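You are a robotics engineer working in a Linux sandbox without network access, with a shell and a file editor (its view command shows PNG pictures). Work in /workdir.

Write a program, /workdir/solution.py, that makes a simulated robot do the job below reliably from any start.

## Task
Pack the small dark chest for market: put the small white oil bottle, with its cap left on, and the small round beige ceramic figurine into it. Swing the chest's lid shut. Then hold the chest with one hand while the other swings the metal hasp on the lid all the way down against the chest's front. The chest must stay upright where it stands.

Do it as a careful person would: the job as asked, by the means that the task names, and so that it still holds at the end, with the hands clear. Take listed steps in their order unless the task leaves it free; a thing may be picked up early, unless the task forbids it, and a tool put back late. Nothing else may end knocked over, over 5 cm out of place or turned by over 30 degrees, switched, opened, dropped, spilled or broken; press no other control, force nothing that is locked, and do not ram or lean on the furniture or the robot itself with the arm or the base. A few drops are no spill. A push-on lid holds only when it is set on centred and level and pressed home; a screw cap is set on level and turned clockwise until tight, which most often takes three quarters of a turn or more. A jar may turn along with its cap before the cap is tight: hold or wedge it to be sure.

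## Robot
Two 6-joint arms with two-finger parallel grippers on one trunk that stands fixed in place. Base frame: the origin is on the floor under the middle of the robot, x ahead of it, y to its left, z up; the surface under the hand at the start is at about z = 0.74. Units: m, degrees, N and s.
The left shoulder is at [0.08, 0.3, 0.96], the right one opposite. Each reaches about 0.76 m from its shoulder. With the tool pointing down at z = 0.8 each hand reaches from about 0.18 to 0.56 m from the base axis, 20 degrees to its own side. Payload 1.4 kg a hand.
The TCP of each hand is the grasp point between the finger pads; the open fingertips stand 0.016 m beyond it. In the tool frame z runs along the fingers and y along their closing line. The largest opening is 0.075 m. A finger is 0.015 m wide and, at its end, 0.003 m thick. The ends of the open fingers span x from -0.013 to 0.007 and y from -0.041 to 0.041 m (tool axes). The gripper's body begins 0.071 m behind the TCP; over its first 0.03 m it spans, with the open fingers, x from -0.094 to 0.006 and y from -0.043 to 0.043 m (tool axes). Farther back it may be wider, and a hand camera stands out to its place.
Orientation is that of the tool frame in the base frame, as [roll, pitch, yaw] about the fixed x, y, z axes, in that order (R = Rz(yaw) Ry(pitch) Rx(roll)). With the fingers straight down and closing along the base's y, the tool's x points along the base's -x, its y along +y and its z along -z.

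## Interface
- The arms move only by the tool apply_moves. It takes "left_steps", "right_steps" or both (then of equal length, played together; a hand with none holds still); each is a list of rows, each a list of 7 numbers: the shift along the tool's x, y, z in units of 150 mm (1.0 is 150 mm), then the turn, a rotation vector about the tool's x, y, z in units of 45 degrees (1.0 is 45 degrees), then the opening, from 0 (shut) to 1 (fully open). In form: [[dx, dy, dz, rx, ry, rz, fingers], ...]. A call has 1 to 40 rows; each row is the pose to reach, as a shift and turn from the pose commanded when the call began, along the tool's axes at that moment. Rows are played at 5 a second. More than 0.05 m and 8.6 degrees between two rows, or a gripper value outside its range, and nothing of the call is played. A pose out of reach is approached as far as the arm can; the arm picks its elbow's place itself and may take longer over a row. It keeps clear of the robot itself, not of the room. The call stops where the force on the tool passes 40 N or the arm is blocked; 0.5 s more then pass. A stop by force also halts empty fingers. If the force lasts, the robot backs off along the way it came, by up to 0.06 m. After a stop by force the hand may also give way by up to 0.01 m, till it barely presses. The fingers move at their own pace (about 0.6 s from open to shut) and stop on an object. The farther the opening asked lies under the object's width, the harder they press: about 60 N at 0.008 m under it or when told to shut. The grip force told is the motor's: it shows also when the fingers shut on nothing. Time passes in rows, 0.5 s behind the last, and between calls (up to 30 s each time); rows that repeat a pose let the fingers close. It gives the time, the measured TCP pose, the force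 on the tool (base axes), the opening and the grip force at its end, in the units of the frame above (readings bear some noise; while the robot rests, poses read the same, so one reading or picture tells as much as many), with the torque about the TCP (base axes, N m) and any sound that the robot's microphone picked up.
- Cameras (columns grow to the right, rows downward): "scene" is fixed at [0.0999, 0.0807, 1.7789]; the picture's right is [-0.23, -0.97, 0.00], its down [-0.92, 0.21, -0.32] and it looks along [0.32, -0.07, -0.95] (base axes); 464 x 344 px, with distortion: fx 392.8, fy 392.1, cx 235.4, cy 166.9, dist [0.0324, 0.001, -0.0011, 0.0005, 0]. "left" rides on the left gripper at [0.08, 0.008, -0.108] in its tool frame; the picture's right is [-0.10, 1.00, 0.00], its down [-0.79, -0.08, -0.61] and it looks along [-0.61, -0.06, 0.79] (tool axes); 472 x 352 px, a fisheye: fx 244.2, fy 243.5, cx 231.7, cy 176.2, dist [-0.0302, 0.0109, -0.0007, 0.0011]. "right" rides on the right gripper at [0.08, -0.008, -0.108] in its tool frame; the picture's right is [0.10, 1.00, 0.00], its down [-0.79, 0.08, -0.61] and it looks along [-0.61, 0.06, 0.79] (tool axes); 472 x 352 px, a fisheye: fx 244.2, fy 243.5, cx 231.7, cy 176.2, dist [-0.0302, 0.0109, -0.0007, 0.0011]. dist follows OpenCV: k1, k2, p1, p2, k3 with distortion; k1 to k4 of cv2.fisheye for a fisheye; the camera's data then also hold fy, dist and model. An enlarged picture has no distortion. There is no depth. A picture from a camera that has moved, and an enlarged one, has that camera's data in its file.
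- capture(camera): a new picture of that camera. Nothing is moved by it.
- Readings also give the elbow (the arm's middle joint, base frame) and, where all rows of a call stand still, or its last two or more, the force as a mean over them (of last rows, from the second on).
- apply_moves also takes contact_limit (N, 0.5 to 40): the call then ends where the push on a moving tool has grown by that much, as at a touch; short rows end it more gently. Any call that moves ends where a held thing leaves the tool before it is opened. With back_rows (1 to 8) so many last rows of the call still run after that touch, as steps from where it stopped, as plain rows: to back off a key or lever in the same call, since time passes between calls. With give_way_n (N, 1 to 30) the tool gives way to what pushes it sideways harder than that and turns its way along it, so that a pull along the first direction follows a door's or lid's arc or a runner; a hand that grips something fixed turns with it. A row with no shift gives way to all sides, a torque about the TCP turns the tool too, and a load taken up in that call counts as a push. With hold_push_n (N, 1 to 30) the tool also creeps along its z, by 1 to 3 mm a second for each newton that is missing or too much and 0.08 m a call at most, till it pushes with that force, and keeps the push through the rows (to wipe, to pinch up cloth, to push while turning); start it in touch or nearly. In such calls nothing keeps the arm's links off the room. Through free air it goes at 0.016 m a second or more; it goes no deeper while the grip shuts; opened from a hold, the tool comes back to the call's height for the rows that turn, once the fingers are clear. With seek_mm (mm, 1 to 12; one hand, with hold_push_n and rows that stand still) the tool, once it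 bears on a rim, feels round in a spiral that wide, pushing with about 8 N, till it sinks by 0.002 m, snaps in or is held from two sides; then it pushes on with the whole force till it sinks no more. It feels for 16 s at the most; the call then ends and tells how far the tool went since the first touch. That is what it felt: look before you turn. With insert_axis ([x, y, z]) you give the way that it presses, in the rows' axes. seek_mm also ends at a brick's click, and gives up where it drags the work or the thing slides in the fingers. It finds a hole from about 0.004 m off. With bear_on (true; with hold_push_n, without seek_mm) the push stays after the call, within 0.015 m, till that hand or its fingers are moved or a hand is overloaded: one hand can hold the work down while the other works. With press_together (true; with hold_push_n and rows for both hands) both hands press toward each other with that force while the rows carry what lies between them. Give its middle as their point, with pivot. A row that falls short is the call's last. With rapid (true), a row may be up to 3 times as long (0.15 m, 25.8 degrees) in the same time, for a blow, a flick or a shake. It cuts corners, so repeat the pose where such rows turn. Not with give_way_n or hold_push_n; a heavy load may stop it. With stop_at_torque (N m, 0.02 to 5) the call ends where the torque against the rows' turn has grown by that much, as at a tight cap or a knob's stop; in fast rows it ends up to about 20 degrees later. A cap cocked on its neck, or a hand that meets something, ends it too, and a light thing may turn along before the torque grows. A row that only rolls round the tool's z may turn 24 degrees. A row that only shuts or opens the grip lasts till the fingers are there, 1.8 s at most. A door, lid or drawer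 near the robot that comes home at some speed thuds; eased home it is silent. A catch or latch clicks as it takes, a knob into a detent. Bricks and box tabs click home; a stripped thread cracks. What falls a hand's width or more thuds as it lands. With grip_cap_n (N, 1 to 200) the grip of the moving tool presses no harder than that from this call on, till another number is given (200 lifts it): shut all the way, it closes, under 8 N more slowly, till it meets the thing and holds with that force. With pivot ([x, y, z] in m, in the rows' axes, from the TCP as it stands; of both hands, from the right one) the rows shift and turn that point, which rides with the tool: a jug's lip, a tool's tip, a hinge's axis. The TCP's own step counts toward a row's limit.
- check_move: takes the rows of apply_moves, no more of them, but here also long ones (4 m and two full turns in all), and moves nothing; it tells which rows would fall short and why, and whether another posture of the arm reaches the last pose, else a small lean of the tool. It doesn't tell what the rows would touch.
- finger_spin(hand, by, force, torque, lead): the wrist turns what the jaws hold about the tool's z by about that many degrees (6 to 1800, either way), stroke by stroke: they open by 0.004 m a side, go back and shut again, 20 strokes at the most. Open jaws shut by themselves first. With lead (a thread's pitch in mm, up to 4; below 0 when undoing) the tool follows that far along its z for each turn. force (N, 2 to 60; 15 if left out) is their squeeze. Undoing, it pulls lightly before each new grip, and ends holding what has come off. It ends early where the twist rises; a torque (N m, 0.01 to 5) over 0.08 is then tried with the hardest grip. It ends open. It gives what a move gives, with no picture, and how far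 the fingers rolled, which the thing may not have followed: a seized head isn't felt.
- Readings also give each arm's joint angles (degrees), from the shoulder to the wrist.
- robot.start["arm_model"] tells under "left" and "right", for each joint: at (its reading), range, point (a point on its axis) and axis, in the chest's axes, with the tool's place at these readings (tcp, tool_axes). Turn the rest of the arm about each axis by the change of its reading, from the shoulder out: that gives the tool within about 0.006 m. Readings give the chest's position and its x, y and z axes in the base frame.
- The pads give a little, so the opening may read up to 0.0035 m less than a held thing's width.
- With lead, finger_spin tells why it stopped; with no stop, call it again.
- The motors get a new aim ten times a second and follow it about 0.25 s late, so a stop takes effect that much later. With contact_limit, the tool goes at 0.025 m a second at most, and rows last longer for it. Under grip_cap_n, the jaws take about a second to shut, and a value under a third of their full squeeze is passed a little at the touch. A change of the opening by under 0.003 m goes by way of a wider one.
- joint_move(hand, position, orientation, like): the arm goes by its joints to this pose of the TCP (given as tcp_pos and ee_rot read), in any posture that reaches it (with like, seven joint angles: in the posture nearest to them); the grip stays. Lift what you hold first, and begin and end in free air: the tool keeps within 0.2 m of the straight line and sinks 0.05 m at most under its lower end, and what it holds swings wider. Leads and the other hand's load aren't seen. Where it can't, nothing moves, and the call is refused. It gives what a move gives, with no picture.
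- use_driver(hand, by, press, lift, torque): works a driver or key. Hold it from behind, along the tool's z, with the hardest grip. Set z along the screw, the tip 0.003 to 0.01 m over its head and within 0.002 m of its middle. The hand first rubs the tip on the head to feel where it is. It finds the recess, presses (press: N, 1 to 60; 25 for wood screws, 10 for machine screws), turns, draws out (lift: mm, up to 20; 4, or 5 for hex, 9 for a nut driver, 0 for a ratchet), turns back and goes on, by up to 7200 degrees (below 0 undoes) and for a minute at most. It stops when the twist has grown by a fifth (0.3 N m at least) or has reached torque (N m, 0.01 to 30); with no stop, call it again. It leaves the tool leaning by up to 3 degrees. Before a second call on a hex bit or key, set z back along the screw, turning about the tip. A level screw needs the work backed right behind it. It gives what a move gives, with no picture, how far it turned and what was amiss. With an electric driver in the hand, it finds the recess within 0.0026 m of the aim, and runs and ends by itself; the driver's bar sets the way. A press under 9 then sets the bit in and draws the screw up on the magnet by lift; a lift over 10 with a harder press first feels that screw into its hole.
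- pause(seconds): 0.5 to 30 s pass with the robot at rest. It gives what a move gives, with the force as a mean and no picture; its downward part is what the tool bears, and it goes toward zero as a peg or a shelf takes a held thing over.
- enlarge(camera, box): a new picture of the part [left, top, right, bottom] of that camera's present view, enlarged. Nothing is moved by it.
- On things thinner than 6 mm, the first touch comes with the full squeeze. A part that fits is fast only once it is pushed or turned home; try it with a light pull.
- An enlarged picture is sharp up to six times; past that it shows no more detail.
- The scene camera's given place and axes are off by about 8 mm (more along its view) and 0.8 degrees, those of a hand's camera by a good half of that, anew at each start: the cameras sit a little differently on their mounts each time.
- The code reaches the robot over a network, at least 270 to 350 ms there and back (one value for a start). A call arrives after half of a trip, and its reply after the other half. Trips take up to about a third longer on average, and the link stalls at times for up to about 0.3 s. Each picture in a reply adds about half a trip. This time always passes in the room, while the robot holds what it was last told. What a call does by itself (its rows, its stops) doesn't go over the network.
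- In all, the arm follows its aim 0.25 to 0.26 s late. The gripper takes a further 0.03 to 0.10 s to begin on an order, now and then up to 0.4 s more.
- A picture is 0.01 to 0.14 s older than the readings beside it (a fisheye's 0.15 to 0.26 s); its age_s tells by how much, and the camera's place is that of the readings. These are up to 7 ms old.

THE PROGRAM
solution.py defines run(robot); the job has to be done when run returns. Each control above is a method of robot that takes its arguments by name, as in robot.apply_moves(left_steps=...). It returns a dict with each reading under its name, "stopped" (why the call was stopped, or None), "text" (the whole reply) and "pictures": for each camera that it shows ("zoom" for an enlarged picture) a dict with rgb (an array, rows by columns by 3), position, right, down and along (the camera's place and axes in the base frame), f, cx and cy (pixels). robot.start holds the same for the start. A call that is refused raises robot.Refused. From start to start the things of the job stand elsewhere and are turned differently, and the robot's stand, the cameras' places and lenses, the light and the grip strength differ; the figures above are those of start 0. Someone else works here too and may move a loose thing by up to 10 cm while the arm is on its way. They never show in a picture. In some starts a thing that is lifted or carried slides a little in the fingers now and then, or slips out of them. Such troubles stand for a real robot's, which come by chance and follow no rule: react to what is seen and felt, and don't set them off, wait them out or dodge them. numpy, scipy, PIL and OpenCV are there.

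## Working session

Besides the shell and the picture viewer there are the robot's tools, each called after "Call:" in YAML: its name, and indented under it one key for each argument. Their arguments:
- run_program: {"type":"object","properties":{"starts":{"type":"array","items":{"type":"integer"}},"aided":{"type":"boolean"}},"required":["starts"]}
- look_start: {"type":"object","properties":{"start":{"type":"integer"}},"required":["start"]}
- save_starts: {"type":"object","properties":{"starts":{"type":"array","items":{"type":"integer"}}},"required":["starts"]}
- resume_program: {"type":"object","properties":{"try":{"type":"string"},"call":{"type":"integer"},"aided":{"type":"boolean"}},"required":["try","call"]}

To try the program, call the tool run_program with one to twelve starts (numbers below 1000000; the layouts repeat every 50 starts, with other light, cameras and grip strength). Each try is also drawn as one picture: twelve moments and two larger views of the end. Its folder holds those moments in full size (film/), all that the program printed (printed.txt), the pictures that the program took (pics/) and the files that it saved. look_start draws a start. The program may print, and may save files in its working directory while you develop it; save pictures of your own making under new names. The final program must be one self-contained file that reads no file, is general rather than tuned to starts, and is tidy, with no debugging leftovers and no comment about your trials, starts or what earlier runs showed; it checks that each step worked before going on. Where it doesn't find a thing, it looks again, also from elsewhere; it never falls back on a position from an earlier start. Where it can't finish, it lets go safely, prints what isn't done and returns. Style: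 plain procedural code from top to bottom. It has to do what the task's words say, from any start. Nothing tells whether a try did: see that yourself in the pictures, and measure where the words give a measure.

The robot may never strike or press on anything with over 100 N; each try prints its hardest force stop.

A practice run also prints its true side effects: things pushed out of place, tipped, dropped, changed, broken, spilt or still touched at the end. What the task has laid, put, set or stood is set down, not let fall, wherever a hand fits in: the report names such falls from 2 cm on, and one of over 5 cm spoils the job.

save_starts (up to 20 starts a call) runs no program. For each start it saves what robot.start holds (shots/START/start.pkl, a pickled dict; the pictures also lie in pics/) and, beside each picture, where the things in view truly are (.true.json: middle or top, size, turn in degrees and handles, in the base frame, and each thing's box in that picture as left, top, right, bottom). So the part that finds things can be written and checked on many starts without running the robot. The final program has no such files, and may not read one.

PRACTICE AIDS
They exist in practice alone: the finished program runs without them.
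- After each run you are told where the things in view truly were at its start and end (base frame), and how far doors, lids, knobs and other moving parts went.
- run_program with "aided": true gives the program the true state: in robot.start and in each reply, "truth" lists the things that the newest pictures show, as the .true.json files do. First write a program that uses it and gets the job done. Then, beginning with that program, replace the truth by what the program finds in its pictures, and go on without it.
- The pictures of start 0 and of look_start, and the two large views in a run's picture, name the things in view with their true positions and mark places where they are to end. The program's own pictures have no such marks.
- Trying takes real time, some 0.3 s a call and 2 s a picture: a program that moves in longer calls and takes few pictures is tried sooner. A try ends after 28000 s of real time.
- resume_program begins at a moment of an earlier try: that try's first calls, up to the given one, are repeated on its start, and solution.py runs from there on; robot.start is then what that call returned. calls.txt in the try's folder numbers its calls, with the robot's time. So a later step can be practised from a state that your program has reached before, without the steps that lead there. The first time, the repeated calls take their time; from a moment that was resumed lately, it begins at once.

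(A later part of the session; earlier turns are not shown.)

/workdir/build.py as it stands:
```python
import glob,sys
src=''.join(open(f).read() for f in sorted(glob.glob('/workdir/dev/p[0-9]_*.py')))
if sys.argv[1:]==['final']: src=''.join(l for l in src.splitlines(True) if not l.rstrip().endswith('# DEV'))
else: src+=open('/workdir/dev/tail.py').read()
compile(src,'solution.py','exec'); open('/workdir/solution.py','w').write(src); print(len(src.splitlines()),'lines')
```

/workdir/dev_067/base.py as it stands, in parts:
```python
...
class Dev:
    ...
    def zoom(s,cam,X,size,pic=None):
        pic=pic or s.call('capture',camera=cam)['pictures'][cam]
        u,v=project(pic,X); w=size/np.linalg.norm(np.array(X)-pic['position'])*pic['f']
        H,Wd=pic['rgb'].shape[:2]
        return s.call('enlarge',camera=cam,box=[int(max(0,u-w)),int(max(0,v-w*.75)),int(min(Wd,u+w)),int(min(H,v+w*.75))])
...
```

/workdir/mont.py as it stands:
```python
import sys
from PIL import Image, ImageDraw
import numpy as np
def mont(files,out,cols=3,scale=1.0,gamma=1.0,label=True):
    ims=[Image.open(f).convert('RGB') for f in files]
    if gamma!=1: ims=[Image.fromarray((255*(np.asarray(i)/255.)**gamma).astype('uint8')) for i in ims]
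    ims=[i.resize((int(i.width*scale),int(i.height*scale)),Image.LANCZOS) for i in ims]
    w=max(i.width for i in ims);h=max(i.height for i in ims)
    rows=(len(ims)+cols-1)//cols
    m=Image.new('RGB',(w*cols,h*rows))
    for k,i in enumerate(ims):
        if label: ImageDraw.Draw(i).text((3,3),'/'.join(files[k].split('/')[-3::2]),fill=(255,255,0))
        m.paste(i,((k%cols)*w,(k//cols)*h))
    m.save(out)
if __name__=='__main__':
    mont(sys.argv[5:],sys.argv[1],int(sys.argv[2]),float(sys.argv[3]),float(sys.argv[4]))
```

View /tmp/a.png

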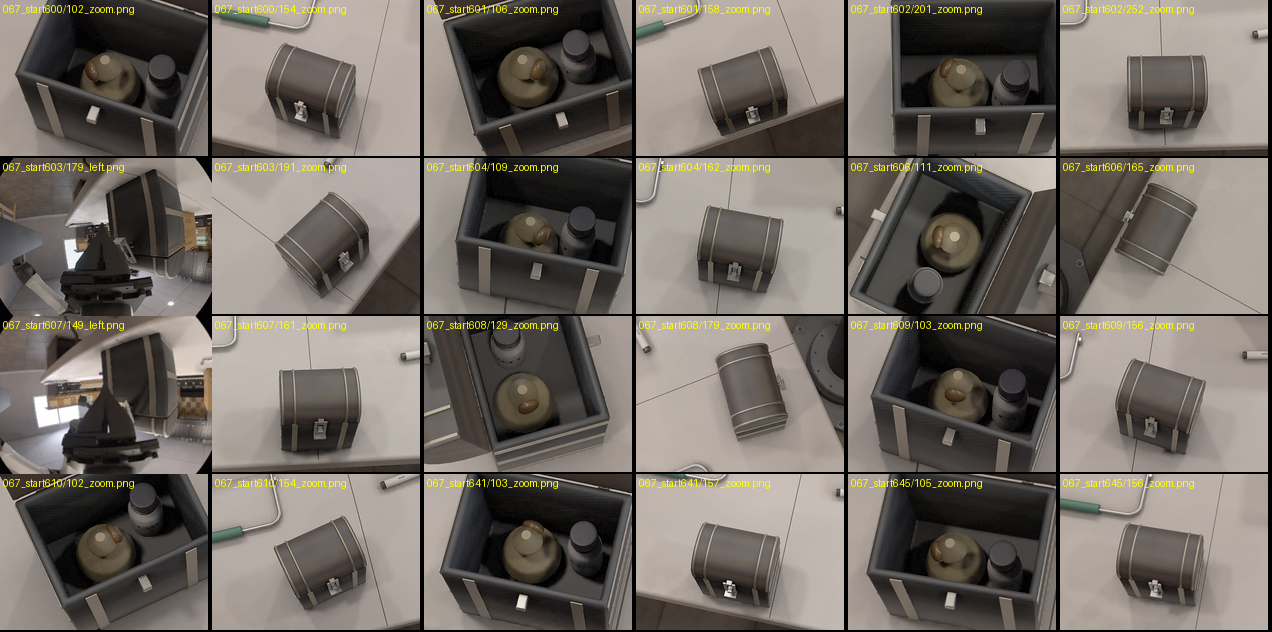

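```bash
cd /workdir && python3 - <<'EOF'
import glob
from mont import mont
F=[]
for s,a,b in ((603,100,140),(607,100,112)):
    F+=[p for p in sorted(glob.glob(f'runs/067_start{s}/pics/*zoom.png')) if a<=int(p.split('/')[-1][:3])<=b]
F+=[p for p in sorted(glob.glob('runs/067_start602/pics/*zoom.png')) if 66<=int(p.split('/')[-1][:3])<=185]
print(len(F)); mont(F,'/tmp/a.png',8,0.42,0.65)
EOF
```

```text
32
```

View /tmp/a.png

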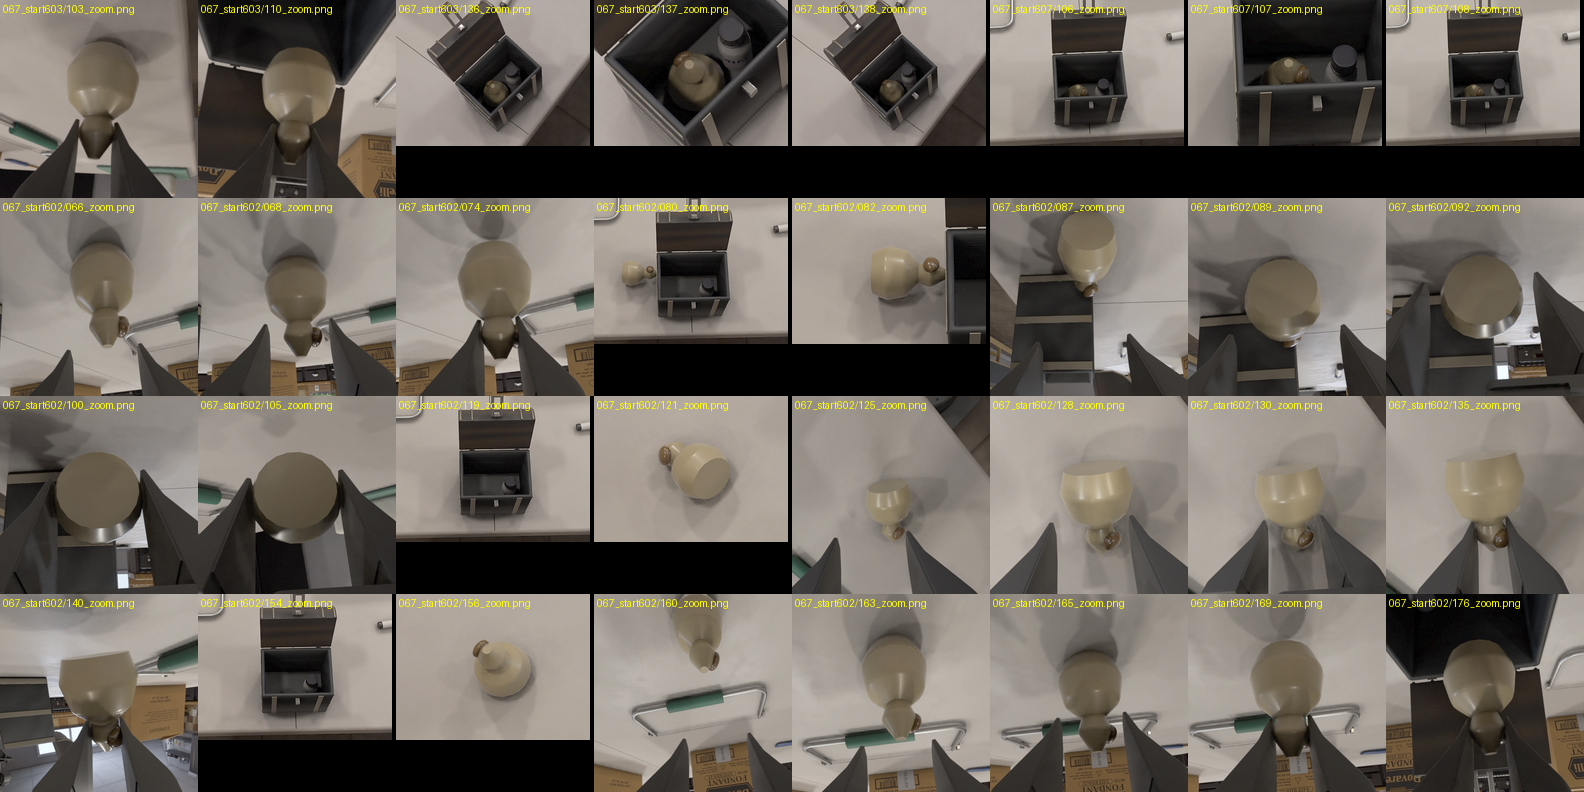

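Call:
run_program:
  starts: [661,663,665,667,669,671,673,675,677,679,681,683]

```text
start 661: the program ran to its end; ended at 289 s after 136 calls; force stops 0; side effects: none; picture: runs/068_start661/film.png
truly, at the start (base frame, m): cream hen figurine middle [0.489, 0.253, 0.777], turned -82.0 degrees; small dark chest middle [0.432, 0.05, 0.807], turned -90.0 degrees; small oil bottle middle [0.398, -0.12, 0.781], turned -90.0 degrees; chest lid middle [0.516, 0.05, 0.922], turned to 100.0 degrees (shut 0.0, open 100.0); chest hasp middle [0.538, 0.05, 1.0], turned to 120.0 degrees (shut 0.0, open 120.0); lid middle [0.398, -0.12, 0.818], turned -90.0 degrees; wire bow middle [0.648, 0.35, 0.75], turned -90.0 degrees; marker pen middle [0.596, -0.22, 0.749], turned -82.0 degrees; kitchen scale middle [0.44, -0.685, 0.749], turned -90.0 degrees; top wax paper sheet middle [0.714, -0.543, 0.741]; middle wax paper sheet middle [0.713, -0.545, 0.741]; bottom wax paper sheet middle [0.712, -0.547, 0.74]
truly, at the end (base frame, m): small dark chest middle [0.432, 0.051, 0.807], turned -90.0 degrees; chest lid middle [0.438, 0.051, 0.896], turned to -0.0 degrees (shut 0.0, open 100.0); chest hasp middle [0.382, 0.051, 0.854], turned to -0.0 degrees (shut 0.0, open 120.0); kitchen scale middle [0.44, -0.685, 0.749], turned -90.0 degrees; front end fondant slice middle [0.41, 0.785, 0.784], turned -90.0 degrees; second fondant slice middle [0.45, 0.785, 0.784], turned -90.0 degrees; third fondant slice middle [0.49, 0.785, 0.784], turned -90.0 degrees
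truly, parts that move: chest lid turns from 0 (shut) to 100 (open) degrees: 100 at the start, -0 to 100 on the way, -0 at the end; chest hasp turns from 0 (shut) to 120 (open) degrees: 120 at the start, -0 to 120 on the way, -0 at the end; kitchen scale tare button slides from 0 (shut) to 2 (open) mm: -0 at the start, -0 to -0 on the way, -0 at the end; taped carton front flap turns from 0 (shut) to 150 (open) degrees: -0 at the start, -0 to -0 on the way, -0 at the end; opened carton left flap turns from 0 (shut) to 150 (open) degrees: -0 at the start, -0 to -0 on the way, -0 at the end
Done.

start 663: the program ran to its end; ended at 278 s after 139 calls; force stops 0; side effects: none; picture: runs/068_start663/film.png
truly, at the start (base frame, m): cream hen figurine middle [0.373, 0.256, 0.777], turned -15.0 degrees; small dark chest middle [0.549, 0.05, 0.807], turned -90.0 degrees; small oil bottle middle [0.515, -0.12, 0.781], turned -90.0 degrees; chest lid middle [0.633, 0.05, 0.922], turned to 100.0 degrees (shut 0.0, open 100.0); chest hasp middle [0.655, 0.05, 1.0], turned to 120.0 degrees (shut 0.0, open 120.0); lid middle [0.515, -0.12, 0.818], turned -90.0 degrees; wire bow middle [0.648, 0.35, 0.75], turned -90.0 degrees; marker pen middle [0.713, -0.22, 0.749], turned -82.0 degrees; kitchen scale middle [0.44, -0.685, 0.749], turned -90.0 degrees; top wax paper sheet middle [0.714, -0.543, 0.741]; middle wax paper sheet middle [0.713, -0.545, 0.741]; bottom wax paper sheet middle [0.712, -0.547, 0.74]
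truly, at the end (base frame, m): small dark chest middle [0.548, 0.05, 0.807], turned -91.0 degrees; chest lid middle [0.554, 0.05, 0.896], turned to -0.0 degrees (shut 0.0, open 100.0); chest hasp middle [0.498, 0.051, 0.854], turned to -0.0 degrees (shut 0.0, open 120.0); kitchen scale tare button middle [0.364, -0.74, 0.759], slid to -0.0 (shut 0.0, open 0.002); front end fondant slice middle [0.41, 0.785, 0.784], turned -90.0 degrees; kitchen scale middle [0.44, -0.685, 0.749], turned -90.0 degrees; second fondant slice middle [0.45, 0.785, 0.784], turned -90.0 degrees; third fondant slice middle [0.49, 0.785, 0.784], turned -90.0 degrees; green plastic board middle [0.49, 0.785, 0.746], turned -90.0 degrees; rear end fondant slice middle [0.53, 0.785, 0.784], turned -90.0 degrees
truly, parts that move: chest lid turns from 0 (shut) to 100 (open) degrees: 100 at the start, -0 to 100 on the way, -0 at the end; chest hasp turns from 0 (shut) to 120 (open) degrees: 120 at the start, -0 to 120 on the way, -0 at the end; kitchen scale tare button slides from 0 (shut) to 2 (open) mm: -0 at the start, -0 to -0 on the way, -0 at the end; opened carton front flap turns from 0 (shut) to 150 (open) degrees: -0 at the start, -0 to -0 on the way, -0 at the end; opened carton left flap turns from 0 (shut) to 150 (open) degrees: -0 at the start, -0 to -0 on the way, -0 at the end; opened carton right flap turns from 0 (shut) to 150 (open) degrees: -0 at the start, -0 to -0 on the way, -0 at the end; opened carton torn flap turns from 0 (shut) to 150 (open) degrees: -0 at the start, -0 to -0 on the way, -0 at the end
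Done.

start 665: the program ran to its end; ended at 379 s after 209 calls; force stops 0; side effects: none; picture: runs/068_start665/film.png
truly, at the start (base frame, m): cream hen figurine middle [0.377, 0.411, 0.777], turned -121.0 degrees; small dark chest middle [0.416, 0.159, 0.807], turned -90.0 degrees; small oil bottle middle [0.382, -0.011, 0.781], turned -90.0 degrees; chest lid middle [0.5, 0.159, 0.922], turned to 100.0 degrees (shut 0.0, open 100.0); chest hasp middle [0.522, 0.159, 1.0], turned to 120.0 degrees (shut 0.0, open 120.0); wire bow middle [0.598, 0.3, 0.75], turned -90.0 degrees; marker pen middle [0.58, -0.111, 0.749], turned -82.0 degrees; lid middle [0.382, -0.011, 0.818], turned -90.0 degrees; top wax paper sheet middle [0.664, -0.593, 0.741]; middle wax paper sheet middle [0.663, -0.595, 0.741]; bottom wax paper sheet middle [0.662, -0.597, 0.74]; second fondant slice middle [0.4, 0.735, 0.784], turned -90.0 degrees
truly, at the end (base frame, m): cream hen figurine middle [0.348, 0.497, 0.762], turned 177.0 degrees; small dark chest middle [0.416, 0.159, 0.807], turned -90.0 degrees; small oil bottle middle [0.424, 0.127, 0.788], turned -135.0 degrees; chest lid middle [0.5, 0.159, 0.922], turned to 100.0 degrees (shut 0.0, open 100.0); chest hasp middle [0.522, 0.159, 1.0], turned to 120.0 degrees (shut 0.0, open 120.0); front end fondant slice middle [0.372, 0.755, 0.784], turned -97.0 degrees; second fondant slice middle [0.412, 0.75, 0.784], turned -97.0 degrees; kitchen scale middle [0.39, -0.735, 0.749], turned -90.0 degrees; kitchen scale tare button middle [0.314, -0.79, 0.759], slid to -0.0 (shut 0.0, open 0.002); third fondant slice middle [0.451, 0.746, 0.784], turned -97.0 degrees; green plastic board middle [0.44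, 0.735, 0.746], turned -90.0 degrees; rear end fondant slice middle [0.491, 0.741, 0.784], turned -97.0 degrees; wire bow middle [0.598, 0.3, 0.75], turned -90.0 degrees; lid middle [0.424, 0.127, 0.825], turned -135.0 degrees
truly, parts that move: chest lid turns from 0 (shut) to 100 (open) degrees: 100 at the start, 100 to 100 on the way, 100 at the end; chest hasp turns from 0 (shut) to 120 (open) degrees: 120 at the start, 120 to 120 on the way, 120 at the end; kitchen scale tare button slides from 0 (shut) to 2 (open) mm: -0 at the start, -0 to -0 on the way, -0 at the end
packing the figurine: a move ended early: stopped in row 9 (left hand): the held thing left the tool; the commanded pose is now the measured one
packing the figurine: a move ended early: stopped in row 3 (left hand): the arm was blocked; the commanded pose is now the measured one
packing the figurine: a move ended early: stopped in row 3 (left hand): the arm was blocked (forearm on something outside); the commanded pose is now the measured one
packing the figurine: the left hand does not get to where it is sent
packing the figurine: the left hand does not get to where it is sent
packing the figurine: the left hand does not get to where it is sent
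packing the figurine: the left hand does not get to where it is sent
packing the figurine: the left hand does not get to where it is sent
packing the figurine: the left hand does not get to where it is sent
packing the figurine: the left hand does not get to where it is sent
Not done: packing the figurine, shutting the lid, swinging the hasp down

start 667: the program ran to its end; ended at 277 s after 138 calls; force stops 0; side effects: none; picture: runs/068_start667/film.png
truly, at the start (base frame, m): cream hen figurine middle [0.513, 0.224, 0.777], turned 96.0 degrees; small dark chest middle [0.51, 0.026, 0.807], turned -98.0 degrees; small oil bottle middle [0.529, -0.12, 0.781], turned -90.0 degrees; chest lid middle [0.594, 0.014, 0.922], turned to 100.0 degrees (shut 0.0, open 100.0); chest hasp middle [0.615, 0.011, 1.0], turned to 120.0 degrees (shut 0.0, open 120.0); lid middle [0.529, -0.12, 0.818], turned -90.0 degrees; wire bow middle [0.648, 0.35, 0.75], turned -90.0 degrees; marker pen middle [0.727, -0.22, 0.749], turned -82.0 degrees; kitchen scale middle [0.44, -0.685, 0.749], turned -90.0 degrees; top wax paper sheet middle [0.714, -0.543, 0.741]; middle wax paper sheet middle [0.713, -0.545, 0.741]; bottom wax paper sheet middle [0.712, -0.547, 0.74]
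truly, at the end (base frame, m): small dark chest middle [0.507, 0.024, 0.807], turned -97.0 degrees; chest lid middle [0.513, 0.023, 0.896], turned to -0.0 degrees (shut 0.0, open 100.0); chest hasp middle [0.458, 0.03, 0.854], turned to -0.0 degrees (shut 0.0, open 120.0); kitchen scale tare button middle [0.364, -0.74, 0.759], slid to -0.0 (shut 0.0, open 0.002); kitchen scale middle [0.44, -0.685, 0.749], turned -90.0 degrees; wire bow middle [0.648, 0.35, 0.75], turned -90.0 degrees
truly, parts that move: chest lid turns from 0 (shut) to 100 (open) degrees: 100 at the start, -0 to 100 on the way, -0 at the end; chest hasp turns from 0 (shut) to 120 (open) degrees: 120 at the start, -0 to 120 on the way, -0 at the end; opened carton front flap turns from 0 (shut) to 150 (open) degrees: -0 at the start, -0 to -0 on the way, -0 at the end; opened carton left flap turns from 0 (shut) to 150 (open) degrees: -0 at the start, -0 to -0 on the way, -0 at the end; opened carton right flap turns from 0 (shut) to 150 (open) degrees: -0 at the start, -0 to -0 on the way, -0 at the end; kitchen scale tare button slides from 0 (shut) to 2 (open) mm: -0 at the start, -0 to -0 on the way, -0 at the end
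Done.

start 669: the program ran to its end; ended at 301 s after 141 calls; force stops 0; side effects: none; picture: runs/068_start669/film.png
truly, at the start (base frame, m): cream hen figurine middle [0.352, 0.066, 0.777], turned -56.0 degrees; small dark chest middle [0.443, -0.069, 0.807], turned -86.0 degrees; small oil bottle middle [0.432, -0.22, 0.781], turned -90.0 degrees; chest lid middle [0.527, -0.063, 0.922], turned to 100.0 degrees (shut 0.0, open 100.0); chest hasp middle [0.549, -0.062, 1.0], turned to 120.0 degrees (shut 0.0, open 120.0); lid middle [0.432, -0.22, 0.818], turned -90.0 degrees; wire bow middle [0.648, 0.3, 0.75], turned -90.0 degrees; marker pen middle [0.63, -0.32, 0.749], turned -82.0 degrees; front end fondant slice middle [0.41, 0.735, 0.784], turned -90.0 degrees; second fondant slice middle [0.45, 0.735, 0.784], turned -90.0 degrees
truly, at the end (base frame, m): small dark chest middle [0.442, -0.07, 0.807], turned -85.0 degrees; chest lid middle [0.448, -0.07, 0.896], turned to -0.0 degrees (shut 0.0, open 100.0); chest hasp middle [0.393, -0.074, 0.854], turned to -0.0 degrees (shut 0.0, open 120.0); kitchen scale middle [0.44, -0.735, 0.749], turned -90.0 degrees; third fondant slice middle [0.49, 0.735, 0.784], turned -90.0 degrees; green plastic board middle [0.49, 0.735, 0.746], turned -90.0 degrees; rear end fondant slice middle [0.53, 0.735, 0.784], turned -90.0 degrees
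truly, parts that move: chest lid turns from 0 (shut) to 100 (open) degrees: 100 at the start, -0 to 100 on the way, -0 at the end; chest hasp turns from 0 (shut) to 120 (open) degrees: 120 at the start, -0 to 120 on the way, -0 at the end; kitchen scale tare button slides from 0 (shut) to 2 (open) mm: -0 at the start, -0 to -0 on the way, -0 at the end; taped carton front flap turns from 0 (shut) to 150 (open) degrees: -0 at the start, -0 to -0 on the way, -0 at the end; opened carton left flap turns from 0 (shut) to 150 (open) degrees: -0 at the start, -0 to -0 on the way, -0 at the end; opened carton front flap turns from 0 (shut) to 150 (open) degrees: -0 at the start, -0 to -0 on the way, -0 at the end
Done.

start 671: the program ran to its end; ended at 315 s after 145 calls; force stops 0; side effects: none; picture: runs/068_start671/film.png
truly, at the start (base frame, m): cream hen figurine middle [0.397, 0.186, 0.777], turned 73.0 degrees; small dark chest middle [0.435, -0.003, 0.807], turned -96.0 degrees; small oil bottle middle [0.395, -0.22, 0.781], turned -90.0 degrees; chest lid middle [0.519, -0.012, 0.922], turned to 100.0 degrees (shut 0.0, open 100.0); chest hasp middle [0.54, -0.014, 1.0], turned to 120.0 degrees (shut 0.0, open 120.0); lid middle [0.395, -0.22, 0.818], turned -90.0 degrees; marker pen middle [0.593, -0.32, 0.749], turned -82.0 degrees; wire bow middle [0.648, 0.25, 0.75], turned -90.0 degrees; front end fondant slice middle [0.41, 0.685, 0.784], turned -90.0 degrees; second fondant slice middle [0.45, 0.685, 0.784], turned -90.0 degrees; third fondant slice middle [0.49, 0.685, 0.784], turned -90.0 degrees; rear end fondant slice middle [0.53, 0.685, 0.784], turned -90.0 degrees; green plastic board middle [0.49, 0.685, 0.746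], turned -90.0 degrees
truly, at the end (base frame, m): small dark chest middle [0.433, -0.004, 0.807], turned -97.0 degrees; chest lid middle [0.439, -0.004, 0.896], turned to -0.0 degrees (shut 0.0, open 100.0); chest hasp middle [0.384, 0.002, 0.854], turned to -0.0 degrees (shut 0.0, open 120.0); front end fondant slice middle [0.41, 0.685, 0.784], turned -90.0 degrees; second fondant slice middle [0.45, 0.685, 0.784], turned -90.0 degrees; third fondant slice middle [0.49, 0.685, 0.784], turned -90.0 degrees; green plastic board middle [0.49, 0.685, 0.746], turned -90.0 degrees; kitchen scale middle [0.44, -0.785, 0.749], turned -90.0 degrees; kitchen scale tare button middle [0.364, -0.84, 0.759], slid to -0.0 (shut 0.0, open 0.002)
truly, parts that move: chest lid turns from 0 (shut) to 100 (open) degrees: 100 at the start, -0 to 100 on the way, -0 at the end; chest hasp turns from 0 (shut) to 120 (open) degrees: 120 at the start, -0 to 120 on the way, -0 at the end; kitchen scale tare button slides from 0 (shut) to 2 (open) mm: -0 at the start, -0 to -0 on the way, -0 at the end; opened carton front flap turns from 0 (shut) to 150 (open) degrees: -0 at the start, -0 to -0 on the way, -0 at the end; opened carton left flap turns from 0 (shut) to 150 (open) degrees: -0 at the start, -0 to -0 on the way, -0 at the end
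packing the figurine: the figurine is no longer where it was seen
Done.

start 673: the program ran to its end; ended at 311 s after 148 calls; force stops 0; side effects: none; picture: runs/068_start673/film.png
truly, at the start (base frame, m): cream hen figurine middle [0.499, 0.173, 0.777], turned -18.0 degrees; small dark chest middle [0.442, -0.05, 0.807], turned -90.0 degrees; small oil bottle middle [0.408, -0.22, 0.781], turned -90.0 degrees; chest lid middle [0.526, -0.05, 0.922], turned to 100.0 degrees (shut 0.0, open 100.0); chest hasp middle [0.548, -0.05, 1.0], turned to 120.0 degrees (shut 0.0, open 120.0); lid middle [0.408, -0.22, 0.818], turned -90.0 degrees; marker pen middle [0.606, -0.32, 0.749], turned -82.0 degrees; wire bow middle [0.698, 0.25, 0.75], turned -90.0 degrees; front end fondant slice middle [0.46, 0.685, 0.784], turned -90.0 degrees; second fondant slice middle [0.5, 0.685, 0.784], turned -90.0 degrees; third fondant slice middle [0.54, 0.685, 0.784], turned -90.0 degrees; green plastic board middle [0.54, 0.685, 0.746], turned -90.0 degrees; rear end fondant slice middle [0.58, 0.685, 0.784], turned -90.0 degrees
truly, at the end (base frame, m): small dark chest middle [0.441, -0.051, 0.807], turned -90.0 degrees; chest lid middle [0.447, -0.051, 0.896], turned to -0.0 degrees (shut 0.0, open 100.0); chest hasp middle [0.392, -0.05, 0.854], turned to -0.0 degrees (shut 0.0, open 120.0); kitchen scale middle [0.49, -0.785, 0.749], turned -90.0 degrees
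truly, parts that move: chest lid turns from 0 (shut) to 100 (open) degrees: 100 at the start, -0 to 100 on the way, -0 at the end; chest hasp turns from 0 (shut) to 120 (open) degrees: 120 at the start, -0 to 120 on the way, -0 at the end; opened carton front flap turns from 0 (shut) to 150 (open) degrees: -0 at the start, -0 to -0 on the way, -0 at the end; opened carton left flap turns from 0 (shut) to 150 (open) degrees: -0 at the start, -0 to -0 on the way, -0 at the end; kitchen scale tare button slides from 0 (shut) to 2 (open) mm: -0 at the start, -0 to -0 on the way, -0 at the end
Done.

start 675: the program ran to its end; ended at 320 s after 152 calls; force stops 0; side effects: none; picture: runs/068_start675/film.png
truly, at the start (base frame, m): cream hen figurine middle [0.482, 0.36, 0.777], turned -51.0 degrees; small dark chest middle [0.468, 0.204, 0.807], turned -94.0 degrees; small oil bottle middle [0.432, 0.025, 0.781], turned -90.0 degrees; chest lid middle [0.552, 0.199, 0.922], turned to 100.0 degrees (shut 0.0, open 100.0); chest hasp middle [0.574, 0.198, 1.0], turned to 120.0 degrees (shut 0.0, open 120.0); wire bow middle [0.648, 0.35, 0.75], turned -90.0 degrees; lid middle [0.432, 0.025, 0.818], turned -90.0 degrees; marker pen middle [0.63, -0.075, 0.749], turned -82.0 degrees; kitchen scale middle [0.44, -0.685, 0.749], turned -90.0 degrees; top wax paper sheet middle [0.714, -0.543, 0.741]; middle wax paper sheet middle [0.713, -0.545, 0.741]; bottom wax paper sheet middle [0.712, -0.547, 0.74]
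truly, at the end (base frame, m): small dark chest middle [0.466, 0.204, 0.807], turned -93.0 degrees; chest lid middle [0.472, 0.204, 0.896], turned to -0.0 degrees (shut 0.0, open 100.0); chest hasp middle [0.416, 0.207, 0.854], turned to -0.0 degrees (shut 0.0, open 120.0); kitchen scale tare button middle [0.364, -0.74, 0.759], slid to -0.0 (shut 0.0, open 0.002); kitchen scale middle [0.44, -0.685, 0.749], turned -90.0 degrees; front end fondant slice middle [0.41, 0.785, 0.784], turned -90.0 degrees; second fondant slice middle [0.45, 0.785, 0.784], turned -90.0 degrees; third fondant slice middle [0.49, 0.785, 0.784], turned -90.0 degrees; green plastic board middle [0.49, 0.785, 0.746], turned -90.0 degrees
truly, parts that move: chest lid turns from 0 (shut) to 100 (open) degrees: 100 at the start, -0 to 100 on the way, -0 at the end; chest hasp turns from 0 (shut) to 120 (open) degrees: 120 at the start, -0 to 120 on the way, -0 at the end; kitchen scale tare button slides from 0 (shut) to 2 (open) mm: -0 at the start, -0 to -0 on the way, -0 at the end; taped carton front flap turns from 0 (shut) to 150 (open) degrees: -0 at the start, -0 to -0 on the way, -0 at the end; taped carton right flap turns from 0 (shut) to 150 (open) degrees: -0 at the start, -0 to -0 on the way, -0 at the end; taped carton left flap turns from 0 (shut) to 150 (open) degrees: -0 at the start, -0 to -0 on the way, -0 at the end
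packing the figurine: the figurine is no longer where it was seen
Done.

start 677: the program ran to its end; ended at 267 s after 127 calls; force stops 0; side effects: none; picture: runs/068_start677/film.png
truly, at the start (base frame, m): cream hen figurine middle [0.426, 0.216, 0.777], turned 95.0 degrees; small dark chest middle [0.431, 0.023, 0.807], turned -86.0 degrees; small oil bottle middle [0.432, -0.181, 0.781], turned -90.0 degrees; chest lid middle [0.515, 0.029, 0.922], turned to 100.0 degrees (shut 0.0, open 100.0); chest hasp middle [0.537, 0.031, 1.0], turned to 120.0 degrees (shut 0.0, open 120.0); lid middle [0.432, -0.181, 0.818], turned -90.0 degrees; wire bow middle [0.648, 0.25, 0.75], turned -90.0 degrees; marker pen middle [0.63, -0.281, 0.749], turned -82.0 degrees; front end fondant slice middle [0.41, 0.685, 0.784], turned -90.0 degrees; second fondant slice middle [0.45, 0.685, 0.784], turned -90.0 degrees; third fondant slice middle [0.49, 0.685, 0.784], turned -90.0 degrees; rear end fondant slice middle [0.53, 0.685, 0.784], turned -90.0 degrees; green plastic board middle [0.49, 0.685, 0.746], turned -90.0 degrees
truly, at the end (base frame, m): small dark chest middle [0.429, 0.022, 0.807], turned -86.0 degrees; chest lid middle [0.435, 0.022, 0.896], turned to -0.0 degrees (shut 0.0, open 100.0); chest hasp middle [0.38, 0.019, 0.854], turned to -0.0 degrees (shut 0.0, open 120.0); third fondant slice middle [0.49, 0.685, 0.784], turned -90.0 degrees; green plastic board middle [0.49, 0.685, 0.746], turned -90.0 degrees; rear end fondant slice middle [0.53, 0.685, 0.784], turned -90.0 degrees; kitchen scale middle [0.44, -0.785, 0.749], turned -90.0 degrees
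truly, parts that move: chest lid turns from 0 (shut) to 100 (open) degrees: 100 at the start, -0 to 100 on the way, -0 at the end; chest hasp turns from 0 (shut) to 120 (open) degrees: 120 at the start, -0 to 120 on the way, -0 at the end; taped carton front flap turns from 0 (shut) to 150 (open) degrees: -0 at the start, -0 to -0 on the way, -0 at the end
Done.

start 679: the program ran to its end; ended at 282 s after 128 calls; force stops 0; side effects: none; picture: runs/068_start679/film.png
truly, at the start (base frame, m): cream hen figurine middle [0.498, 0.439, 0.777], turned 153.0 degrees; small dark chest middle [0.466, 0.184, 0.807], turned -90.0 degrees; small oil bottle middle [0.432, 0.014, 0.781], turned -90.0 degrees; chest lid middle [0.55, 0.184, 0.922], turned to 100.0 degrees (shut 0.0, open 100.0); chest hasp middle [0.572, 0.184, 1.0], turned to 120.0 degrees (shut 0.0, open 120.0); front end fondant slice middle [0.41, 0.785, 0.784], turned -90.0 degrees; second fondant slice middle [0.45, 0.785, 0.784], turned -90.0 degrees; lid middle [0.432, 0.014, 0.818], turned -90.0 degrees; green plastic board middle [0.49, 0.785, 0.746], turned -90.0 degrees; marker pen middle [0.63, -0.086, 0.749], turned -82.0 degrees; kitchen scale middle [0.44, -0.685, 0.749], turned -90.0 degrees; top wax paper sheet middle [0.714, -0.543, 0.741]; middle wax paper sheet middle [0.713, -0.545, 0.741]; bottom wax paper sheet middle [0.712, -0.547, 0.74]
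truly, at the end (base frame, m): small dark chest middle [0.461, 0.184, 0.807], turned -88.0 degrees; chest lid middle [0.467, 0.184, 0.896], turned to -0.0 degrees (shut 0.0, open 100.0); chest hasp middle [0.411, 0.182, 0.854], turned to -0.0 degrees (shut 0.0, open 120.0); kitchen scale middle [0.44, -0.685, 0.749], turned -90.0 degrees; green plastic board middle [0.49, 0.785, 0.746], turned -90.0 degrees
truly, parts that move: chest lid turns from 0 (shut) to 100 (open) degrees: 100 at the start, -0 to 100 on the way, -0 at the end; chest hasp turns from 0 (shut) to 120 (open) degrees: 120 at the start, -0 to 120 on the way, -0 at the end; kitchen scale tare button slides from 0 (shut) to 2 (open) mm: -0 at the start, -0 to -0 on the way, -0 at the end; taped carton front flap turns from 0 (shut) to 150 (open) degrees: -0 at the start, -0 to -0 on the way, -0 at the end; taped carton right flap turns from 0 (shut) to 150 (open) degrees: -0 at the start, -0 to -0 on the way, -0 at the end; taped carton left flap turns from 0 (shut) to 150 (open) degrees: -0 at the start, -0 to -0 on the way, -0 at the end
Done.

start 681: the program ran to its end; ended at 282 s after 138 calls; force stops 0; side effects: none; picture: runs/068_start681/film.png
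truly, at the start (base frame, m): cream hen figurine middle [0.439, 0.163, 0.777], turned -111.0 degrees; small dark chest middle [0.572, 0.05, 0.807], turned -90.0 degrees; small oil bottle middle [0.538, -0.12, 0.781], turned -90.0 degrees; chest lid middle [0.656, 0.05, 0.922], turned to 100.0 degrees (shut 0.0, open 100.0); chest hasp middle [0.678, 0.05, 1.0], turned to 120.0 degrees (shut 0.0, open 120.0); lid middle [0.538, -0.12, 0.818], turned -90.0 degrees; wire bow middle [0.698, 0.35, 0.75], turned -90.0 degrees; marker pen middle [0.736, -0.22, 0.749], turned -82.0 degrees; kitchen scale middle [0.49, -0.685, 0.749], turned -90.0 degrees
truly, at the end (base frame, m): small dark chest middle [0.571, 0.05, 0.807], turned -90.0 degrees; chest lid middle [0.577, 0.05, 0.896], turned to -0.0 degrees (shut 0.0, open 100.0); chest hasp middle [0.522, 0.05, 0.854], turned to -0.0 degrees (shut 0.0, open 120.0); kitchen scale middle [0.49, -0.685, 0.749], turned -90.0 degrees
truly, parts that move: chest lid turns from 0 (shut) to 100 (open) degrees: 100 at the start, -0 to 100 on the way, -0 at the end; chest hasp turns from 0 (shut) to 120 (open) degrees: 120 at the start, -0 to 120 on the way, -0 at the end; kitchen scale tare button slides from 0 (shut) to 2 (open) mm: -0 at the start, -0 to -0 on the way, -0 at the end; opened carton front flap turns from 0 (shut) to 150 (open) degrees: -0 at the start, -0 to -0 on the way, -0 at the end; opened carton left flap turns from 0 (shut) to 150 (open) degrees: -0 at the start, -0 to -0 on the way, -0 at the end; taped carton front flap turns from 0 (shut) to 150 (open) degrees: -0 at the start, -0 to -0 on the way, -0 at the end; taped carton right flap turns from 0 (shut) to 150 (open) degrees: -0 at the start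, -0 to -0 on the way, -0 at the end; taped carton left flap turns from 0 (shut) to 150 (open) degrees: -0 at the start, -0 to -0 on the way, -0 at the end
Done.

start 683: the program ran to its end; ended at 268 s after 134 calls; force stops 0; side effects: none; picture: runs/068_start683/film.png
truly, at the start (base frame, m): cream hen figurine middle [0.523, 0.273, 0.777], turned -142.0 degrees; small dark chest middle [0.607, 0.05, 0.807], turned -90.0 degrees; small oil bottle middle [0.573, -0.12, 0.781], turned -90.0 degrees; chest lid middle [0.691, 0.05, 0.922], turned to 100.0 degrees (shut 0.0, open 100.0); chest hasp middle [0.713, 0.05, 1.0], turned to 120.0 degrees (shut 0.0, open 120.0); lid middle [0.573, -0.12, 0.818], turned -90.0 degrees; wire bow middle [0.698, 0.35, 0.75], turned -90.0 degrees; marker pen middle [0.771, -0.22, 0.749], turned -82.0 degrees; kitchen scale middle [0.49, -0.685, 0.749], turned -90.0 degrees
truly, at the end (base frame, m): small dark chest middle [0.606, 0.05, 0.807], turned -89.0 degrees; chest lid middle [0.612, 0.05, 0.896], turned to -0.0 degrees (shut 0.0, open 100.0); chest hasp middle [0.557, 0.05, 0.854], turned to -0.0 degrees (shut 0.0, open 120.0); front end fondant slice middle [0.46, 0.785, 0.784], turned -90.0 degrees; kitchen scale middle [0.49, -0.685, 0.749], turned -90.0 degrees; second fondant slice middle [0.5, 0.785, 0.784], turned -90.0 degrees; third fondant slice middle [0.54, 0.785, 0.784], turned -90.0 degrees
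truly, parts that move: chest lid turns from 0 (shut) to 100 (open) degrees: 100 at the start, -0 to 100 on the way, -0 at the end; chest hasp turns from 0 (shut) to 120 (open) degrees: 120 at the start, -0 to 120 on the way, -0 at the end; kitchen scale tare button slides from 0 (shut) to 2 (open) mm: -0 at the start, -0 to -0 on the way, -0 at the end; opened carton front flap turns from 0 (shut) to 150 (open) degrees: -0 at the start, -0 to -0 on the way, -0 at the end; opened carton left flap turns from 0 (shut) to 150 (open) degrees: -0 at the start, -0 to -0 on the way, -0 at the end; taped carton front flap turns from 0 (shut) to 150 (open) degrees: -0 at the start, -0 to -0 on the way, -0 at the end; taped carton right flap turns from 0 (shut) to 150 (open) degrees: -0 at the start, -0 to -0 on the way, -0 at the end; taped carton left flap turns from 0 (shut) to 150 (open) degrees: -0 at the start, -0 to -0 on the way, -0 at the end
Done.
```

```bash
cd /workdir && grep -H "left the tool" runs/*/printed.txt | cut -c1-130; python3 - <<'EOF'
import glob
from mont import mont
d='runs/068_start665'
F=[p for p in sorted(glob.glob(d+'/pics/*.png')) if 64<=int(p.split('/')[-1][:3])<=125 and ('zoom' in p or 'scene' in p)][:14]
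F+=sorted(glob.glob(d+'/film/*'))[4:11]
mont(F,'/tmp/a.png',7,0.55,0.7)
EOF
```

```text
runs/016_start2/printed.txt:packing the figurine: a move ended early: stopped in row 8 (left hand): the held thing left the tool; 
runs/022_start36/printed.txt:packing the figurine: a move ended early: stopped in row 9 (left hand): the held thing left the tool;
runs/022_start36/printed.txt:packing the figurine: a move ended early: stopped in row 11 (left hand): the held thing left the tool
runs/022_start36/printed.txt:packing the figurine: a move ended early: stopped in row 8 (left hand): the held thing left the tool;
runs/036_start39/printed.txt:packing the figurine: a move ended early: stopped in row 10 (left hand): the held thing left the tool
runs/042_start112/printed.txt:packing the figurine: a move ended early: stopped in row 8 (right hand): the held thing left the too
runs/042_start112/printed.txt:packing the figurine: a move ended early: stopped in row 6 (right hand): the held thing left the too
runs/042_start139/printed.txt:packing the figurine: a move ended early: stopped in row 7 (left hand): the held thing left the tool
runs/049_start125/printed.txt:packing the figurine: a move ended early: stopped in row 6 (left hand): the held thing left the tool
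runs/058_start45/printed.txt:packing the figurine: a move ended early: stopped in row 11 (left hand): the held thing left the tool
runs/064_start517/printed.txt:packing the figurine: a move ended early: stopped in row 6 (left hand): the held thing left the tool
runs/064_start517/printed.txt:packing the figurine: a move ended early: stopped in row 11 (left hand): the held thing left the too
runs/066_start552/printed.txt:packing the figurine: a move ended early: stopped in row 8 (left hand): the held thing left the tool
runs/067_start602/printed.txt:packing the figurine: a move ended early: stopped in row 9 (left hand): the held thing left the tool
runs/068_start665/printed.txt:packing the figurine: a move ended early: stopped in row 9 (left hand): the held thing left the tool
```

View /tmp/a.png

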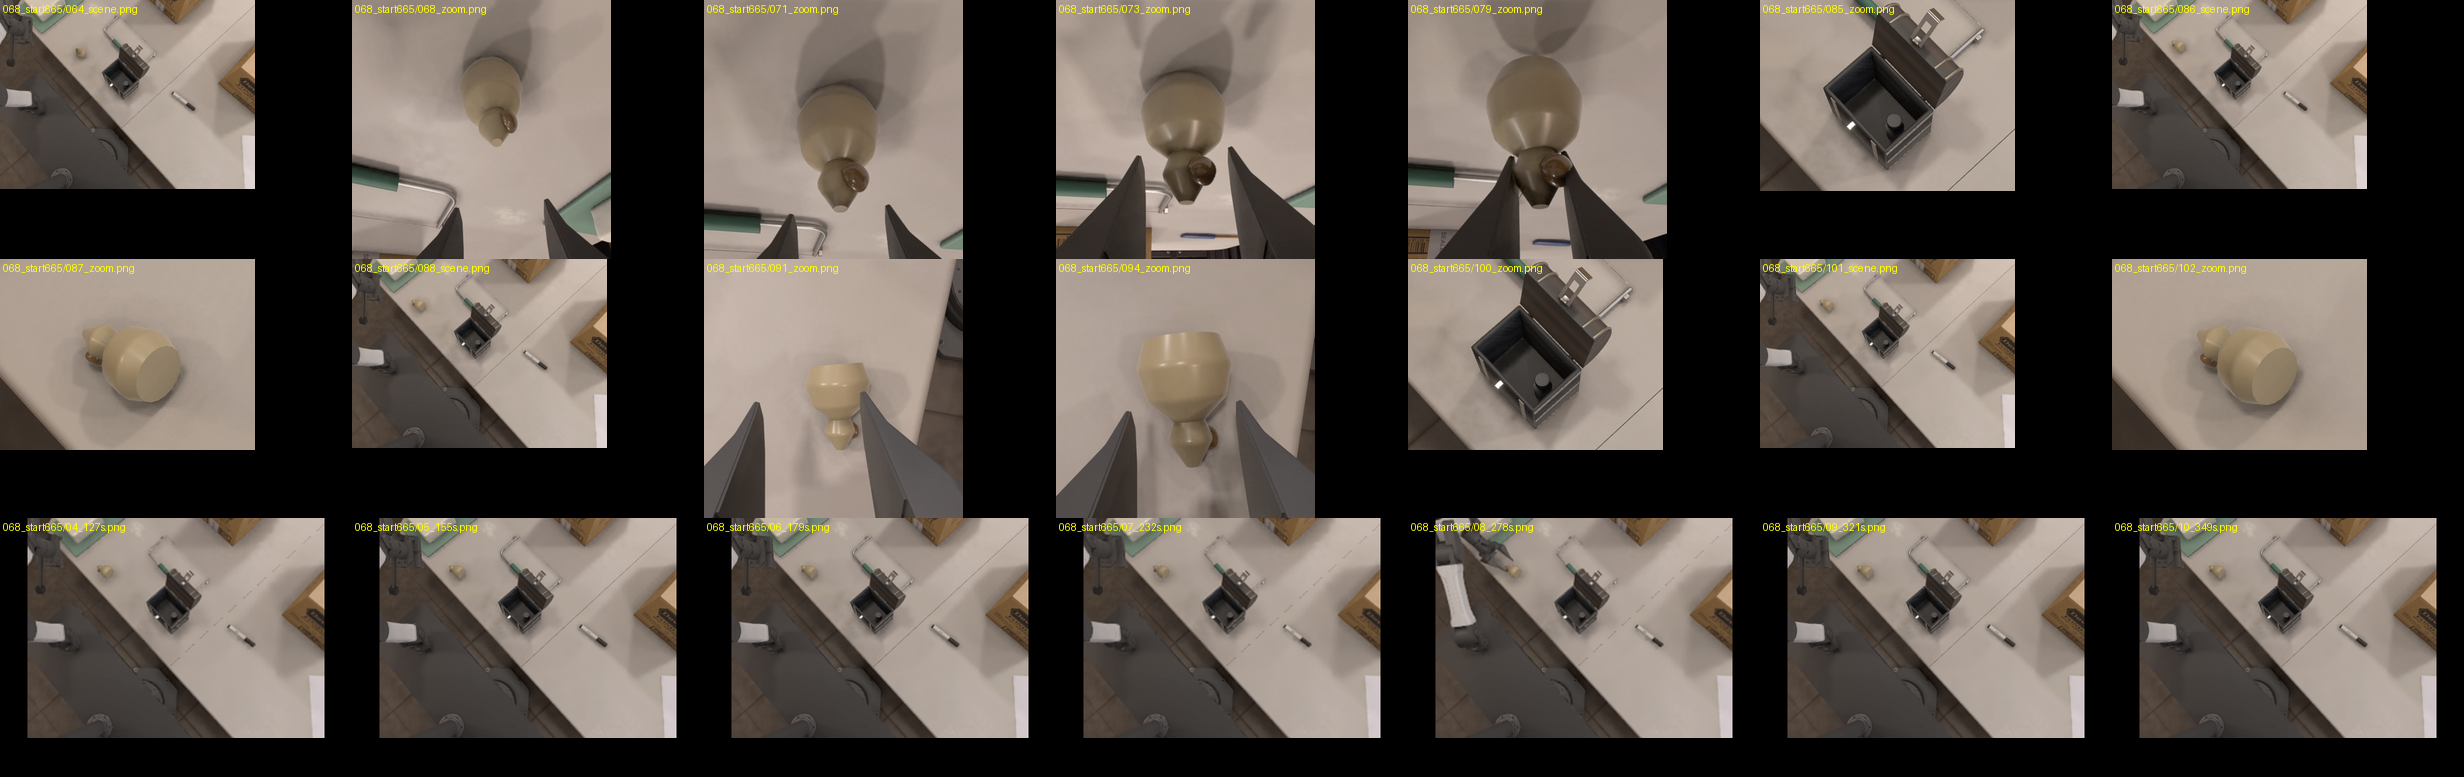

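```bash
cd /workdir && cat mkres2.py | head -30; sed -n '62,76p' runs/068_start665/calls.txt; ls runs/068_start665/pics | grep png | sed -n '80,92p' | tr '\n' ' '; cat runs/068_start665/pics/088_scene.json | tr -d ' \n' | cut -c1-500; grep -n "misses" dev/p*.py | cut -c1-170
```

```text
from lg import *
import base64,zlib,os
L=load('runs/053_start256'); st=[x for x in L if x[0]==74][0][4]
start={k:v for k,v in L[0][3].items() if k!='truth'}; start['pictures']={c:dict(p,rgb=p['rgb']*0) for c,p in start['pictures'].items()}
st=dict(st,seen={'bottle':st['seen']['bottle'][1],'figurine':st['seen']['figurine'][1]},load=None)
os.system('python3 build.py')
open('solution.py','a').write('''
import base64, zlib
def run(robot):
    robot = watched(robot); now = robot.start
    st, robot.start = pickle.loads(zlib.decompress(base64.b64decode(%r)))
    rig = robot.rig = SimpleNamespace(robot=robot, reading=now, **st)
    rig.seen = {t.name: (t, rig.seen[t.name]) for t in (BOTTLE, FIGURINE)}
    rig.command = {hand: read_pose(now, hand) for hand in SIDE}
    finish(rig, 1, retry=False)
'''%(base64.b64encode(zlib.compress(pickle.dumps((st,start))))))
62 115.1 s apply_moves
63 118.3 s apply_moves
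64 120.3 s apply_moves
65 120.6 s enlarge
66 123.8 s apply_moves
67 126.9 s apply_moves
68 127.9 s joint_move
69 128.9 s joint_move
70 129.2 s enlarge
71 130.0 s capture
72 130.5 s enlarge
73 131.9 s capture
74 138.1 s apply_moves
75 138.4 s capture
76 138.9 s enlarge
176_zoom.png 185_zoom.png 186_scene.png 187_zoom.png 188_scene.png 190_left.png 191_zoom.png 193_zoom.png 202_zoom.png 203_scene.png 204_zoom.png 205_scene.png 207_left.png {"position":[0.2573,-0.0863,1.8607],"right":[0.7462,-0.6657,0.0],"down":[-0.65,-0.7286,-0.2161],"along":[0.1439,0.1613,-0.9764],"f":426.6,"cx":235.4,"cy":166.9,"fy":425.8,"dist":[0.0324,0.001,-0.0011,0.0005,0],"model":"radial","age_s":0.044}
dev/p2_vision.py:261:        misses = crest @ offsets / crest.sum(1)
dev/p2_vision.py:267:            weights = strength / (1 + ((misses - slopes @ update) / (0.3 * limit)) ** 2) / (0.5 * limit) ** 2
dev/p2_vision.py:268:            update = np.linalg.solve(slopes.T * weights @ slopes + np.eye(6), slopes.T * weights @ misses - change / spread)
dev/p2_vision.py:270:    hits = (abs(misses - slopes @ update) < max(1.0, 0.3 * limit)) * strength
dev/p5_plan.py:185:    cost, hand, girth, grip, _ = min(options, key=lambda option: option[0] + 0.005 * rig.misses[option[1]] ** 3)  # DEV
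dev/p5_plan.py:187:    return min(options, key=lambda option: option[0] + 0.005 * rig.misses[option[1]] ** 3)[1:]
dev/p6_job.py:19:    rig.misses[hand] += 1
dev/p6_job.py:48:    rig.misses = dict.fromkeys(SIDE, 0)
dev/p6_job.py:195:    bear_on(rig, hand, press[-1], rig.chest[1][:, 0], np.arange(-0.003, 0.01, 0.002), 0.003 + 0.001 * rig.misses[hand])
dev/p6_job.py:196:    rig.misses[hand] += 1
dev/p6_job.py:268:                          opening=dict.fromkeys(SIDE, FULL_OPENING), misses=dict.fromkeys(SIDE, 0),
```

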